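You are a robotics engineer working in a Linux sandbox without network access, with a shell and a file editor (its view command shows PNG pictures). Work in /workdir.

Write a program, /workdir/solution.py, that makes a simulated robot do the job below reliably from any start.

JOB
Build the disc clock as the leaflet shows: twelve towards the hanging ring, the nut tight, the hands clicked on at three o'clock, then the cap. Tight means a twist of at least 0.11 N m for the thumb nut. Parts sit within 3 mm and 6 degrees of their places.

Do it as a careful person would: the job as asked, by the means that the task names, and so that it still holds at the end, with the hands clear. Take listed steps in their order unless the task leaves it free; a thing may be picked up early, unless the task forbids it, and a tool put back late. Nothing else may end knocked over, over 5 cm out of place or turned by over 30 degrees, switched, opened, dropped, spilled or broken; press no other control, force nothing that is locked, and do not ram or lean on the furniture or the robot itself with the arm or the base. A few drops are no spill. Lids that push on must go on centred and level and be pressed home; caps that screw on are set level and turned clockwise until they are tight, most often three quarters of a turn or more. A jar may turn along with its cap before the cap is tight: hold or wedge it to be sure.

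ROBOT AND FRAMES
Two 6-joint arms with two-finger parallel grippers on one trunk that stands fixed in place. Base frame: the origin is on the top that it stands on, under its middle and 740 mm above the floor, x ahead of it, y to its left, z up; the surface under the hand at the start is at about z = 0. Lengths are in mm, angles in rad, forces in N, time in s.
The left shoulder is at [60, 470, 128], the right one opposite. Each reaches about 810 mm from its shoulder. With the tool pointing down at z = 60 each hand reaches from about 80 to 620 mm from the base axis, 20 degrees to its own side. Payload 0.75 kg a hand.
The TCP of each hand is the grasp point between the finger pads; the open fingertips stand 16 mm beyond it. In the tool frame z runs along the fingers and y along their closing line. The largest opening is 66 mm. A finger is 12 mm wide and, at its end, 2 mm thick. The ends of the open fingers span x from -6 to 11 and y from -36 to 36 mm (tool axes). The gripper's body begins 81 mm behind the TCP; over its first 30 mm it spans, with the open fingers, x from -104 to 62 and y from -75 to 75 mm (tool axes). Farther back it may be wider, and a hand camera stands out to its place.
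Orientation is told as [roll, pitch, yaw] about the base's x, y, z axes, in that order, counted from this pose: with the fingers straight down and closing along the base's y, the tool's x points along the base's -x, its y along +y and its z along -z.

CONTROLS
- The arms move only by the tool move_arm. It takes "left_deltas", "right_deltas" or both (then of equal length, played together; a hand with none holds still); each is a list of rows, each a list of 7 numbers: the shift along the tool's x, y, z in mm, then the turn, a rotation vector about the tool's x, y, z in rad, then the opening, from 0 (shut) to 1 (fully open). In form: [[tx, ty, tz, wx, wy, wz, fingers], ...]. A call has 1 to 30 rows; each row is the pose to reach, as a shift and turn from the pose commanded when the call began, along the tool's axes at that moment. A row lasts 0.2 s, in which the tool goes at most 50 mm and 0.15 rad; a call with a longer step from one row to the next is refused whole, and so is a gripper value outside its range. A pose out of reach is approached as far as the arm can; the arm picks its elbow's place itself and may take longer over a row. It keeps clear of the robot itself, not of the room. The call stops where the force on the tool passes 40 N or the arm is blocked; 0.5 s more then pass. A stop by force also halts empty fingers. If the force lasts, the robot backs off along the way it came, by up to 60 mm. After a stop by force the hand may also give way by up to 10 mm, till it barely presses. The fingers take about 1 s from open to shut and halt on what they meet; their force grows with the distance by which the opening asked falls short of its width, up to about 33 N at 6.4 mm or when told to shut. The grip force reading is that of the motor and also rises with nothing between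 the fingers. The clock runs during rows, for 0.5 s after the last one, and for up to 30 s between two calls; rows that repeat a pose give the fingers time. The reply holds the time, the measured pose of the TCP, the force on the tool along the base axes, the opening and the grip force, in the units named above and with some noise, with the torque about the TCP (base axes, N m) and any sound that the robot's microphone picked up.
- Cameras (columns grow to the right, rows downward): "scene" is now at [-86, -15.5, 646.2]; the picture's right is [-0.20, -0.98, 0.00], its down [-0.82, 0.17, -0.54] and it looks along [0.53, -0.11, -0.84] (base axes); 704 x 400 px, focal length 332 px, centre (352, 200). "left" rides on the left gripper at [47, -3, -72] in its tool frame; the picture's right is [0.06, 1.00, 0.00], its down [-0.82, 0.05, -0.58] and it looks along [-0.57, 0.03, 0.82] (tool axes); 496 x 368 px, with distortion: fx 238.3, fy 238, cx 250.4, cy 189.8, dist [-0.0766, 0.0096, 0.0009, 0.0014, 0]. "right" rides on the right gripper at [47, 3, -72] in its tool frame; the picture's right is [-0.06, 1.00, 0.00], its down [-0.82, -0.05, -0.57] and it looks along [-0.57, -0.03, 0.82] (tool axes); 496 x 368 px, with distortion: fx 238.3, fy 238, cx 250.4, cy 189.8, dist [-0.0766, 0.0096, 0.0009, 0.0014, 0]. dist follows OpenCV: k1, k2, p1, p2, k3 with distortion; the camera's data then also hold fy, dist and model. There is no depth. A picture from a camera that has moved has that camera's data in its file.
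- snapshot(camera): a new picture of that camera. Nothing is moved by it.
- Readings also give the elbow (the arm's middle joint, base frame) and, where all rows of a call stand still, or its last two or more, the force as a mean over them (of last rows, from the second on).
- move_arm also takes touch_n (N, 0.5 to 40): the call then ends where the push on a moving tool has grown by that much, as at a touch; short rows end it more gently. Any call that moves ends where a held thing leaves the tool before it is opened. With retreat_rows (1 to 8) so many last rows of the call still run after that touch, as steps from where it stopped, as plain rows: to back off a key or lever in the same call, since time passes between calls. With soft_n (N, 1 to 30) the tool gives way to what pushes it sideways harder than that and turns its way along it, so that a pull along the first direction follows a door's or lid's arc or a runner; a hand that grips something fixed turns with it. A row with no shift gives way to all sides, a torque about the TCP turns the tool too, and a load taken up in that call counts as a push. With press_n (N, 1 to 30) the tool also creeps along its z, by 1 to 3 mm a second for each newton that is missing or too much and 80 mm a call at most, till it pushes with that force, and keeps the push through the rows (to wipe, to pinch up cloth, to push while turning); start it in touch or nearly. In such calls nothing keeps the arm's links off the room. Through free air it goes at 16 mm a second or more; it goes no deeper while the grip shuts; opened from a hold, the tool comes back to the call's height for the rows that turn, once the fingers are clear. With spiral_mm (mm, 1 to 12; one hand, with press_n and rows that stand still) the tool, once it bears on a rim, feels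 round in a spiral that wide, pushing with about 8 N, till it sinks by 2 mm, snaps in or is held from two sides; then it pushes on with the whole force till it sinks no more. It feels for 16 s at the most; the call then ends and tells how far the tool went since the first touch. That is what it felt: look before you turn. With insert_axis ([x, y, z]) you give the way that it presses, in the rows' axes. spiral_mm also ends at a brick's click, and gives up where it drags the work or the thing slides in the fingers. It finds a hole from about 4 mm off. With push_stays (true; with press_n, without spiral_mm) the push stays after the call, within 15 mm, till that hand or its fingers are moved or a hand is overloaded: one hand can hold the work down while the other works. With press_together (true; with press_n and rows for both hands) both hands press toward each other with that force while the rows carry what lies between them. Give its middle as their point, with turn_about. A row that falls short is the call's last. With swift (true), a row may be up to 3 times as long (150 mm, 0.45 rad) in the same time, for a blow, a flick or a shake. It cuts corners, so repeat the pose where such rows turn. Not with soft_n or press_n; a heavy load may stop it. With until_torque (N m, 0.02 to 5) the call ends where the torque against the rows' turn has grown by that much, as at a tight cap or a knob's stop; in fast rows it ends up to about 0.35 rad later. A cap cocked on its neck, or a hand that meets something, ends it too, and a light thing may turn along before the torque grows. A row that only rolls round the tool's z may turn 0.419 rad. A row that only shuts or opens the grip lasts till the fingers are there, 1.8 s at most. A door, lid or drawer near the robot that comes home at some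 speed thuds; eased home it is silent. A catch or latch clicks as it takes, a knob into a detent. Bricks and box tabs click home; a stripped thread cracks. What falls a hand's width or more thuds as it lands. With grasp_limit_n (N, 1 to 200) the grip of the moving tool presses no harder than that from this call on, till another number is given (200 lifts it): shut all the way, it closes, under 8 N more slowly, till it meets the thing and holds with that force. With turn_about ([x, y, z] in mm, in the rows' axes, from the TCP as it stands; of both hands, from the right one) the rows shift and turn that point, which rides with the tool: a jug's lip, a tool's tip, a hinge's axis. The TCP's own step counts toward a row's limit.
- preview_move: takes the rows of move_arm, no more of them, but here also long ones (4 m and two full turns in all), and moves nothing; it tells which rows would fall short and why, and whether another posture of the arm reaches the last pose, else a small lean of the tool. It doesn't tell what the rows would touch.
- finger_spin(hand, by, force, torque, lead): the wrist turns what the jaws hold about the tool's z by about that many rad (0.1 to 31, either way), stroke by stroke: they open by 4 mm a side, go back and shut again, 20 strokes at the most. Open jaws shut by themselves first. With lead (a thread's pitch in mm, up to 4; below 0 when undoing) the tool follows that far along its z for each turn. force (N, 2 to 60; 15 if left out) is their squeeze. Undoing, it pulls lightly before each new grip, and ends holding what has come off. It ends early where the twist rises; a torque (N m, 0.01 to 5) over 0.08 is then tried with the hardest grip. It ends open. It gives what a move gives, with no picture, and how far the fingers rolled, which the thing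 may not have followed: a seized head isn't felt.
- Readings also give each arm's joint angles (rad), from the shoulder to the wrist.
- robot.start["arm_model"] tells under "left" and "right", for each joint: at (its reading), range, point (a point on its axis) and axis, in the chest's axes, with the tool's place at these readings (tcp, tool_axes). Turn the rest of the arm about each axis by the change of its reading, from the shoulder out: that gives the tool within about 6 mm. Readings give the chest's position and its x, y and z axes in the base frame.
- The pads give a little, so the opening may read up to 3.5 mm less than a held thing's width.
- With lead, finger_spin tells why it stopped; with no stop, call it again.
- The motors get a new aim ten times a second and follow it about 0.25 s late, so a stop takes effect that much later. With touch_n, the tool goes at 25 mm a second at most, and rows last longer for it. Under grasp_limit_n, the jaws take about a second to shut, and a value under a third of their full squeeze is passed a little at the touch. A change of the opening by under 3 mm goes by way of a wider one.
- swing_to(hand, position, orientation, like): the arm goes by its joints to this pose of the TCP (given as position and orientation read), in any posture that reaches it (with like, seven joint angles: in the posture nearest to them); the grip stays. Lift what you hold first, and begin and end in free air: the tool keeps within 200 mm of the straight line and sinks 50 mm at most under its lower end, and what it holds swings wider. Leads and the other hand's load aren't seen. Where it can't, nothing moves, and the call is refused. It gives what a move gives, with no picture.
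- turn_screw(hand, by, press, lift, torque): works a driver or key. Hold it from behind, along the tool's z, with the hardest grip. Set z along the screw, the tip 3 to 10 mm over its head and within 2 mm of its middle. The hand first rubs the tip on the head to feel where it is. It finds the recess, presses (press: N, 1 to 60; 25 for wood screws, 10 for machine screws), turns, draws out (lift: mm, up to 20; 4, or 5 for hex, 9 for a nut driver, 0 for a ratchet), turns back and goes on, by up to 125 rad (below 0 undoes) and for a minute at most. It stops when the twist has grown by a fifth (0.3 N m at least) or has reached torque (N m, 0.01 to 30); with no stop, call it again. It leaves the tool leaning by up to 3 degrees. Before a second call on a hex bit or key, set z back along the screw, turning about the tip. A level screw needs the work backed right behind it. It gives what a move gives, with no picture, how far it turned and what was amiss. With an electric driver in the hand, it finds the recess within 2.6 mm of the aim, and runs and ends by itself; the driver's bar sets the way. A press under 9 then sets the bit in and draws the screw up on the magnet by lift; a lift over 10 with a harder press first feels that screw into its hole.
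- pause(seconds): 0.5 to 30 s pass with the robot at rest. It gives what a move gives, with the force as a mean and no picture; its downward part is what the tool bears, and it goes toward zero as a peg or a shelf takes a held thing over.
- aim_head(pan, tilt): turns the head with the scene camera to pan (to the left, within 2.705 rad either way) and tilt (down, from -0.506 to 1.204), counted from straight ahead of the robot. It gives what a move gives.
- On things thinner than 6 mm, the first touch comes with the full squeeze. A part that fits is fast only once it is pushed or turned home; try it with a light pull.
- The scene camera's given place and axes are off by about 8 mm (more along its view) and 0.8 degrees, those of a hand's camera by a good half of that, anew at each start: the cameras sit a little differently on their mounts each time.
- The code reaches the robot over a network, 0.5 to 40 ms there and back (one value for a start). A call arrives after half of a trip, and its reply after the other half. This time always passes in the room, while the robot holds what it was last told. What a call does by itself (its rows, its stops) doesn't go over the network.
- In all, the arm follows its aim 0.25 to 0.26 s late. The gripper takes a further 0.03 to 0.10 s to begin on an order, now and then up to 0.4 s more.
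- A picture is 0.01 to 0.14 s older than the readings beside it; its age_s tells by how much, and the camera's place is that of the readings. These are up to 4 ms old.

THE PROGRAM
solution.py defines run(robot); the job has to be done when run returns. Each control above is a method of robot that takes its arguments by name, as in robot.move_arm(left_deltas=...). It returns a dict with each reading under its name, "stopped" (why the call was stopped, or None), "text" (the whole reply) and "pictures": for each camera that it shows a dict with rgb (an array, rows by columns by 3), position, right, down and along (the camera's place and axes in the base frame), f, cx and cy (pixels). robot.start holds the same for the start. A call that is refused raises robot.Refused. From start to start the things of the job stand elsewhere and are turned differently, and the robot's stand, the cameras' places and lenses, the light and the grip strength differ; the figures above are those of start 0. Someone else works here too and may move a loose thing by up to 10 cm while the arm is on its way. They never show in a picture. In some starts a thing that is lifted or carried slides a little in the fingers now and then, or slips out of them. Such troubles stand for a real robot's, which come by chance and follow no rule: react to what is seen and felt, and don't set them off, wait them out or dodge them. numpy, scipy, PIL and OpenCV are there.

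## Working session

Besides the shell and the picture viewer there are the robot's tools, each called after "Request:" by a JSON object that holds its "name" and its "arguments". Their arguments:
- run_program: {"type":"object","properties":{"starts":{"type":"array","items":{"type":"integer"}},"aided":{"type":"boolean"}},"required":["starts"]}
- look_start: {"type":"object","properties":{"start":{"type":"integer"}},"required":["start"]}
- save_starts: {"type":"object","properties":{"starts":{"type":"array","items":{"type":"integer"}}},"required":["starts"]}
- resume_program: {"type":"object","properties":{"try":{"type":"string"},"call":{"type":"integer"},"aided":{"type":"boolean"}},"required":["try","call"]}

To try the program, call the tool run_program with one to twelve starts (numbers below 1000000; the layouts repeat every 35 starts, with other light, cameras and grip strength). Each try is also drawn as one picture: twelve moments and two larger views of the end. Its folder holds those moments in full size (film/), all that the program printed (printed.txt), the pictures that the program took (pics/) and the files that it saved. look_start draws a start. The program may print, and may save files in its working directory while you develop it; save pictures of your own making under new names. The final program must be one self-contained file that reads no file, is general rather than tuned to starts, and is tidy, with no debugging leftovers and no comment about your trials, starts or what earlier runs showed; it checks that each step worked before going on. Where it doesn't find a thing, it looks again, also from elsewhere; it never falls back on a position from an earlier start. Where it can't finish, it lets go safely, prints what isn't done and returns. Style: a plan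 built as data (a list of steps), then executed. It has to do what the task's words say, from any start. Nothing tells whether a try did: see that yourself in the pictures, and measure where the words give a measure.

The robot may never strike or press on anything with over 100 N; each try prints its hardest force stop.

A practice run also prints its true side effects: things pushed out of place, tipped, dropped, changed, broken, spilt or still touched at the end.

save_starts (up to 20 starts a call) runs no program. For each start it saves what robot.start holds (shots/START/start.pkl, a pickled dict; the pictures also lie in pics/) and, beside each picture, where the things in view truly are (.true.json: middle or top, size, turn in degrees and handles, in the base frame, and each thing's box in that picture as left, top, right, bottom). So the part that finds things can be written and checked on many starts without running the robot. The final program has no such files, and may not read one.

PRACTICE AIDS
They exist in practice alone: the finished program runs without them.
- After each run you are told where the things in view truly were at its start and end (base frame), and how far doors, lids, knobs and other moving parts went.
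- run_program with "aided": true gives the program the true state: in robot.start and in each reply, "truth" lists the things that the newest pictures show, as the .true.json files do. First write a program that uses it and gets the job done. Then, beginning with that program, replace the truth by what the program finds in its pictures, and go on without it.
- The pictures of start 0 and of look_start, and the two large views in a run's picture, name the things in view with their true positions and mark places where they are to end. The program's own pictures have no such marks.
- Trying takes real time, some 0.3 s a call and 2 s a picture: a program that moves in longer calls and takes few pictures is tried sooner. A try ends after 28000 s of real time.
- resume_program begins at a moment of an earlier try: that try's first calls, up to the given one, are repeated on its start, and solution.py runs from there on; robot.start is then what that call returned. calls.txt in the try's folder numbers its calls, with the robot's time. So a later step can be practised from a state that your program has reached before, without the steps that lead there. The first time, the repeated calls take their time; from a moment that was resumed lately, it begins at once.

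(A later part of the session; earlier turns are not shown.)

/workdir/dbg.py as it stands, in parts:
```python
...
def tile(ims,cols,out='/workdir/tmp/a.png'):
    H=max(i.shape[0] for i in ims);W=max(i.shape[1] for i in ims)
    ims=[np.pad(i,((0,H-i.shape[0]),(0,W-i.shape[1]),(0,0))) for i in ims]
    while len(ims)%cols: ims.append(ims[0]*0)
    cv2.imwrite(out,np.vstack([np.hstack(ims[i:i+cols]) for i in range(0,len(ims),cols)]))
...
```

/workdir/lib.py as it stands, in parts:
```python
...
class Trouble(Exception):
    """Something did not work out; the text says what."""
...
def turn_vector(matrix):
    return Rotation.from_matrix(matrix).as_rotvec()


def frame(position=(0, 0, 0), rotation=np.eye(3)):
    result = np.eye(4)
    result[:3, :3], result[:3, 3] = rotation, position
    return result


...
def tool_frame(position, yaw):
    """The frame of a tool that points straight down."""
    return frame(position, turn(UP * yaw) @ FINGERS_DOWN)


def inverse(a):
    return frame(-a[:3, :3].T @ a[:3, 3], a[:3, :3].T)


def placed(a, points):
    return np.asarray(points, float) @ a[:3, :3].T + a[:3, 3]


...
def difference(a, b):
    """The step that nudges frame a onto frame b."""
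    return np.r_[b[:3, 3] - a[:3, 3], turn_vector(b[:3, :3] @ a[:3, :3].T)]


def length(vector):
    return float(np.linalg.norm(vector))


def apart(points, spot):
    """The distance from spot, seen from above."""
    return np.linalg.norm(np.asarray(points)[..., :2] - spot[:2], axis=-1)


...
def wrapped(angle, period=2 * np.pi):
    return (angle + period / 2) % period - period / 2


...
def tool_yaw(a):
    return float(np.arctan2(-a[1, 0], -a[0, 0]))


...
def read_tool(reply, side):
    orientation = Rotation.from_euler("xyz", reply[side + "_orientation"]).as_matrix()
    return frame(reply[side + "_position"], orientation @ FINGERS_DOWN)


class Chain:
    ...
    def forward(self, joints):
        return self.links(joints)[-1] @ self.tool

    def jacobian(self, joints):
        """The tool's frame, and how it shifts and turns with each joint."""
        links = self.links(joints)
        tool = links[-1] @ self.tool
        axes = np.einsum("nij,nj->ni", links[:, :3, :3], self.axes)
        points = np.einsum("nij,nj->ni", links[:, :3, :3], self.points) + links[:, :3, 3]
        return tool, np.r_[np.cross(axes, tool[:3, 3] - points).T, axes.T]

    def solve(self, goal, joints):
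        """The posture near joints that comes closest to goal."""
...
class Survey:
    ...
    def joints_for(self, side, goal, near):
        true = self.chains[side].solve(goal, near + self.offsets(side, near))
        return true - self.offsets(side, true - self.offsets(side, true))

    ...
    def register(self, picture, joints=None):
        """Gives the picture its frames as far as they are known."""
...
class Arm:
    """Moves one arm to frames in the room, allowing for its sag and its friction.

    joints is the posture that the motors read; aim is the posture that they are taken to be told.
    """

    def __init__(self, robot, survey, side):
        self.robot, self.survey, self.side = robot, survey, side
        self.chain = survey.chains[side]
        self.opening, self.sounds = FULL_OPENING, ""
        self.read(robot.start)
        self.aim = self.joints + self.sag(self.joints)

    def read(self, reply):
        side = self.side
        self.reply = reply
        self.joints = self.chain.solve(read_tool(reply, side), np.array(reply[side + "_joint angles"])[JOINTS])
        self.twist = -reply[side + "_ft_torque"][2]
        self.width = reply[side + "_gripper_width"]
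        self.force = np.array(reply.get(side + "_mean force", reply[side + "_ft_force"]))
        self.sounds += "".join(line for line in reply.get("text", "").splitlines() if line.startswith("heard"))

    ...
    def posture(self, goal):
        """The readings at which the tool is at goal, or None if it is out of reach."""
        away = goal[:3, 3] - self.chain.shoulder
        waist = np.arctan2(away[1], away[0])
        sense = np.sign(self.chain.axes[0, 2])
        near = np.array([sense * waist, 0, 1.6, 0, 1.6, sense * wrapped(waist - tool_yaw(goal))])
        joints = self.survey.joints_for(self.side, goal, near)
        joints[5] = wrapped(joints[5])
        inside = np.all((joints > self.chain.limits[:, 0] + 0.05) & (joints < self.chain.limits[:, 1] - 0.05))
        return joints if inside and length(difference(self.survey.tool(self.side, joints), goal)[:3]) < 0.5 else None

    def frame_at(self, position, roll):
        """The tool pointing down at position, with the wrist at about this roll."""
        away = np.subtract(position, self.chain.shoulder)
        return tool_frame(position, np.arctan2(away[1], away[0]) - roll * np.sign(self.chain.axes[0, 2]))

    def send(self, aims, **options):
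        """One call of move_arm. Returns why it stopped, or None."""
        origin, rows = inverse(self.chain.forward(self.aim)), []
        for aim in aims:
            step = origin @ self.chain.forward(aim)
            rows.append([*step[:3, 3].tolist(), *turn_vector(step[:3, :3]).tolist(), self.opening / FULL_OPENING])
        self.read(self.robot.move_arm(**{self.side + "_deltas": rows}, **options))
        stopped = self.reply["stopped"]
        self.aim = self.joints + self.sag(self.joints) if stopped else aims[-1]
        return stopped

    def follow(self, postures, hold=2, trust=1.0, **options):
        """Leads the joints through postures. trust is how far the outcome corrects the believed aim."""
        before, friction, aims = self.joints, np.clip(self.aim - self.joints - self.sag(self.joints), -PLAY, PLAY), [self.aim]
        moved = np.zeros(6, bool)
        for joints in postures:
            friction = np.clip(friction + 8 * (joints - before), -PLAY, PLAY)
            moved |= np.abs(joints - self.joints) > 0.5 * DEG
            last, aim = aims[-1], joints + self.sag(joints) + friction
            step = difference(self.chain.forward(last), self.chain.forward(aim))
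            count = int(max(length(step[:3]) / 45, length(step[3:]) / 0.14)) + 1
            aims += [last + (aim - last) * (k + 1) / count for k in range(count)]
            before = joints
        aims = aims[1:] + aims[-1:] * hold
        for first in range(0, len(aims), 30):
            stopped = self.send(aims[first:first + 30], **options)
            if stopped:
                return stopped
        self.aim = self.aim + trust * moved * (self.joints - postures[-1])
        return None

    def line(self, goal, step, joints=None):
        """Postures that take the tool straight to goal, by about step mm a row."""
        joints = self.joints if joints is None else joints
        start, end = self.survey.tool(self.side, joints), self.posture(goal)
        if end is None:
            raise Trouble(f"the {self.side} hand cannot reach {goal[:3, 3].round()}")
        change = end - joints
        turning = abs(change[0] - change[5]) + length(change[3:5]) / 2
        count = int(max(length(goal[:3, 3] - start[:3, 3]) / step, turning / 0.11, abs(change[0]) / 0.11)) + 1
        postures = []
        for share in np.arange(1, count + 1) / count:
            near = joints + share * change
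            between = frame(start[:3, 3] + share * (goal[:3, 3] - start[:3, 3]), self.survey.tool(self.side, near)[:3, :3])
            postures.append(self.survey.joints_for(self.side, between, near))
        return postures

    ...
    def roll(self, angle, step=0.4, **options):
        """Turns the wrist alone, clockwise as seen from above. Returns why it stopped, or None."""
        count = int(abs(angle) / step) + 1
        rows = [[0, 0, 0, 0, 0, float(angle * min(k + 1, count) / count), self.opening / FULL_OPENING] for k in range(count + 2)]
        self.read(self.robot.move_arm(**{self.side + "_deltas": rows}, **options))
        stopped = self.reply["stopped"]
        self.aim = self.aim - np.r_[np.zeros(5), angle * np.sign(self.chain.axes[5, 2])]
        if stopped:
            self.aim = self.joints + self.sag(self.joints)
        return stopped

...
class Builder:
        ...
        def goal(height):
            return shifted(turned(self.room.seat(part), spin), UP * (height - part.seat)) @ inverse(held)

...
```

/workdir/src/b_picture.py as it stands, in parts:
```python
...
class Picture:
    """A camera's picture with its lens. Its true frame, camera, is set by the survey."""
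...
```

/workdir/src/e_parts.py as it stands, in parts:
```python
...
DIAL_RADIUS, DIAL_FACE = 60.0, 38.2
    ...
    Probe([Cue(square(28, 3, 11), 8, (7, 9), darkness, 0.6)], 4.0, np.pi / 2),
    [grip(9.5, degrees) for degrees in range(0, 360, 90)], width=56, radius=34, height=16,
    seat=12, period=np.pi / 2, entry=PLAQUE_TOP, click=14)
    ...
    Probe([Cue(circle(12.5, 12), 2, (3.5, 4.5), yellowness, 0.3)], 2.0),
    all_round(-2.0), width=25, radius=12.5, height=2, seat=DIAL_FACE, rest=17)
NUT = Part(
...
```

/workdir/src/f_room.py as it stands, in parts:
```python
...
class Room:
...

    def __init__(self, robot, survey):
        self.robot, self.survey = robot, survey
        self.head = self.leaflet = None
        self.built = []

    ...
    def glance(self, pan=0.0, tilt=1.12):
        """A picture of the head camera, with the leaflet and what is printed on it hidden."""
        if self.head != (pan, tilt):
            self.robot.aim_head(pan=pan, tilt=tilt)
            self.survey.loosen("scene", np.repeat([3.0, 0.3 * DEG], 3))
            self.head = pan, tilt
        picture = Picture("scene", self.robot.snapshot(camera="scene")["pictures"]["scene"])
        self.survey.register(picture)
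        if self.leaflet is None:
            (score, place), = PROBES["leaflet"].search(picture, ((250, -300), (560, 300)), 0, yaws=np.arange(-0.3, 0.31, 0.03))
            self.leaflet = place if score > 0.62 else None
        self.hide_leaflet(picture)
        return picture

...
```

```bash
cd /workdir; cat > src/d_arm.py <<'E'


# ---------------------------------------------------------------- arms

FULL_OPENING = 66.0
PLAY = np.array([0.3, 0.7, 0.45, 0.15, 0.15, 0.25]) * DEG   # how far a joint trails its aim by friction
STIFFNESS = np.array([43, 265, 227, 10, 37, 10.4]) * 1e3    # N mm per rad
DETOUR = np.array([1.0, -1.5, -1.5, 1.5, 1.5, 0.0]) * DEG   # where a repeatable approach starts from


class Link:
    """The robot's controls. It counts the snaps of fits that are made and the pops of those that come undone."""

    def __init__(self, robot):
        self.robot, self.start = robot, robot.start
        self.snaps = self.pops = 0

    def call(self, control, **arguments):
        try:
            reply = getattr(self.robot, control)(**arguments)
        except self.robot.Refused as refusal:
            raise Trouble(f"{control} was refused ({refusal})") from refusal
        heard = str(reply.get("heard"))
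        self.snaps += heard.count("snap")
        self.pops += heard.count("pop")
        return reply

    def snapshot(self, camera):
        return self.call("snapshot", camera=camera)["pictures"][camera]


class Arm:
    """Moves one arm to frames in the room, allowing for its sag and its friction.

    joints is the posture that the motors read; aim is the posture that they are taken to be told.
    load is the part that the hand carries, if any, and held is that part's frame in the tool's.
    """

    def __init__(self, link, survey, side):
        self.link, self.survey, self.side = link, survey, side
        self.chain = survey.chains[side]
        self.opening, self.load, self.held = FULL_OPENING, None, None
        self.read(link.start)
        self.aim = self.at_ease()

    def read(self, reply):
        side = self.side
        self.joints = self.chain.solve(read_tool(reply, side), np.array(reply[side + "_joint angles"])[JOINTS])
        self.width = reply[side + "_gripper_width"]
        self.push_back = reply.get(side + "_mean force", reply[side + "_ft_force"])[2]
        self.twist = -reply[side + "_ft_torque"][2]

    @property
    def tool(self):
        return self.survey.tool(self.side, self.joints)

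    def levers(self, joints):
        """How the TCP shifts with each joint."""
        return self.chain.jacobian(joints)[1][:3]

    def sag(self, joints):
        return np.r_[0, self.levers(joints)[2, 1:3] * [1.15 / 500, 0.2 / 300], 0, 0, 0] * DEG

    def at_ease(self):
        """The aim at which the arm rests where it is."""
        return self.joints + self.sag(self.joints)

    def posture(self, goal):
        """The readings at which the tool is at goal, or None if it is out of reach."""
        away = goal[:3, 3] - self.chain.shoulder
        waist = np.arctan2(away[1], away[0])
        sense = np.sign(self.chain.axes[0, 2])
        near = np.array([sense * waist, 0, 1.6, 0, 1.6, sense * wrapped(waist - tool_yaw(goal))])
        joints = self.survey.joints_for(self.side, goal, near)
        joints[5] = wrapped(joints[5])
        inside = np.all((joints > self.chain.limits[:, 0] + 0.05) & (joints < self.chain.limits[:, 1] - 0.05))
        return joints if inside and length((self.survey.tool(self.side, joints) - goal)[:3, 3]) < 0.5 else None

    def reach(self, goal, above=0.0):
        """The posture for goal, lifted by the shoulder alone, which follows short steps best."""
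        joints = self.posture(goal)
        if joints is None:
            raise Trouble(f"the {self.side} hand cannot reach {goal[:3, 3].round()}")
        return joints + np.eye(6)[1] * above / self.levers(joints)[2, 1]

    def frame_at(self, position, roll):
        """The tool pointing down at position, with the wrist at about this roll."""
        away = np.subtract(position, self.chain.shoulder)
        return tool_frame(position, np.arctan2(away[1], away[0]) - roll * np.sign(self.chain.axes[0, 2]))

    def play(self, rows, aim, **options):
        """One call of move_arm, which should end at aim. Returns why it stopped, or None."""
        rows = [[*map(float, row), self.opening / FULL_OPENING] for row in rows]
        reply = self.link.call("move_arm", **{self.side + "_deltas": rows}, **options)
        self.read(reply)
        self.aim = self.at_ease() if reply["stopped"] else aim
        return reply["stopped"]

    def send(self, aims, **options):
        origin = inverse(self.chain.forward(self.aim))
        steps = [origin @ self.chain.forward(aim) for aim in aims]
        return self.play([[*step[:3, 3], *turn_vector(step[:3, :3])] for step in steps], aims[-1], **options)

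    def follow(self, postures, hold=2, trust=0.6):
        """Leads the joints through postures. trust is how far the outcome corrects the believed aim."""
        before, aims = self.joints, [self.aim]
        friction = np.clip(self.aim - self.at_ease(), -PLAY, PLAY)
        moved = np.abs(np.array(postures) - before).max(0) > 0.5 * DEG
        for joints in postures:
            friction = np.clip(friction + 4 * (joints - before), -PLAY, PLAY)
            last, aim = aims[-1], joints + self.sag(joints) + friction
            step = difference(self.chain.forward(last), self.chain.forward(aim))
            count = int(max(length(step[:3]) / 45, length(step[3:]) / 0.14)) + 1
            aims += [last + (aim - last) * (k + 1) / count for k in range(count)]
            before = joints
        aims = aims[1:] + aims[-1:] * hold
        for first in range(0, len(aims), 30):
            stopped = self.send(aims[first:first + 30])
            if stopped:
                raise Trouble(f"the {self.side} arm was stopped ({stopped})")
        self.aim = self.aim + trust * moved * (self.joints - postures[-1])

    def line(self, goal, step, joints):
        """Postures that take the tool straight from joints to goal, by about step mm a row."""
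        start, change = self.survey.tool(self.side, joints)[:3, 3], self.reach(goal) - joints
        turning = max(abs(change[0] - change[5]) + length(change[3:5]) / 2, abs(change[0]))
        count = int(max(length(goal[:3, 3] - start) / step, turning / 0.11)) + 1
        postures = []
        for share in np.arange(1, count + 1) / count:
            near = joints + share * change
            between = frame(start + share * (goal[:3, 3] - start), self.survey.tool(self.side, near)[:3, :3])
            postures.append(self.survey.joints_for(self.side, between, near))
        return postures

    def go(self, goal, step):
        """A short, straight move, which may touch something."""
        self.follow(self.line(goal, step, self.joints), trust=0)

    def land(self, end, point, tolerance, tries):
        """Comes to a posture from the same side again and again, till point on the tool is on its spot."""
        spot = placed(self.survey.tool(self.side, end), point)
        for attempt in range(tries):
            self.follow([end + DETOUR * share for share in (0.6, 1, 1, 0.75, 0.5, 0.25, 0)], 2, 1 / (attempt + 1.5))
            if apart(placed(self.tool, point), spot) < tolerance:
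                break

    def creep(self, change, rows=1):
        """Changes the aims by so much, whatever the joints have done."""
        return self.send([self.aim + change * min(1, (k + 1) / rows) for k in range(rows + 2)])

    def come_down(self, goal, height):
        """Lands this high over goal and then comes down to it, without overshooting."""
        hover = self.reach(goal @ frame((0, 0, -height)))
        self.land(hover, FINGER_END * UP, 1.0, 3)
        self.creep(self.reach(goal, above=3.0) - hover, int(height / 4))
        for _ in range(4):
            rest = (self.tool - goal)[2, 3]
            if rest < 0.8 or self.push_back > 5:
                break
            self.creep(self.reach(goal) - self.reach(goal, above=min(rest, 3.0)))

    def push(self, force):
        """Sets the aims so that the tool, where it stands, presses down with this force. 0 lets the arm rest."""
        give = -force * self.levers(self.joints)[2] / STIFFNESS
        return self.creep(self.at_ease() + give + np.clip(4 * give, -PLAY, PLAY) - self.aim, 3)

    def wiggle(self, error, size):
        """Scans to and fro with forearm and wrist, round where the tool would be without error. The push stays."""
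        levers = self.levers(self.joints)[:2, 3:5]
        middle = self.joints[3:5] - np.linalg.solve(levers, error[:2])
        swing = size * np.array([2, 1]) / np.linalg.norm(levers, axis=0) + 0.3 * DEG
        aims = np.tile(self.aim, (30, 1))
        aims[:, 3:5] = middle + swing * np.sin(np.outer(np.minimum(np.arange(1, 31) / 28, 1), [2, 9]) * np.pi)
        return self.send(list(aims))

    def roll(self, angle, step=0.4, **options):
        """Turns the wrist alone, clockwise as seen from above. Returns why it stopped, or None."""
        count = int(abs(angle) / step) + 1
        rows = [[0, 0, 0, 0, 0, angle * min(1, (k + 1) / count)] for k in range(count + 2)]
        return self.play(rows, self.aim - np.eye(6)[5] * angle * np.sign(self.chain.axes[5, 2]), **options)

    def grip(self, opening):
        self.opening = float(min(opening, FULL_OPENING))
        self.send([self.aim] * 3)

    def look(self):
        picture = Picture(self.side, self.link.snapshot(self.side), self.width)
        self.survey.register(picture, self.joints)
        return picture
E
python3 - <<'E'
s=open('src/f_room.py').read()
s=s.replace("""    def __init__(self, robot, survey):
        self.robot, self.survey = robot, survey""","""    def __init__(self, link, survey):
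        self.link, self.survey = link, survey""")
s=s.replace("self.robot.aim_head(pan=pan, tilt=tilt)",'self.link.call("aim_head", pan=pan, tilt=tilt)')
s=s.replace('self.robot.snapshot(camera="scene")["pictures"]["scene"]','self.link.snapshot("scene")')
open('src/f_room.py','w').write(s)
s=open('src/e_parts.py').read()
s=s.replace("grip(9.5, degrees)","grip(10.5, degrees)")
s=s.replace("""    hand: str = "right\"""","""    step: float = 2.5                # by which it is lowered
    hand: str = "right\"""")
s=s.replace("seat=DIAL_FACE, rest=17)","seat=DIAL_FACE, rest=17, step=1.6)")
open('src/e_parts.py','w').write(s)
E
```

```text
(no output)
```

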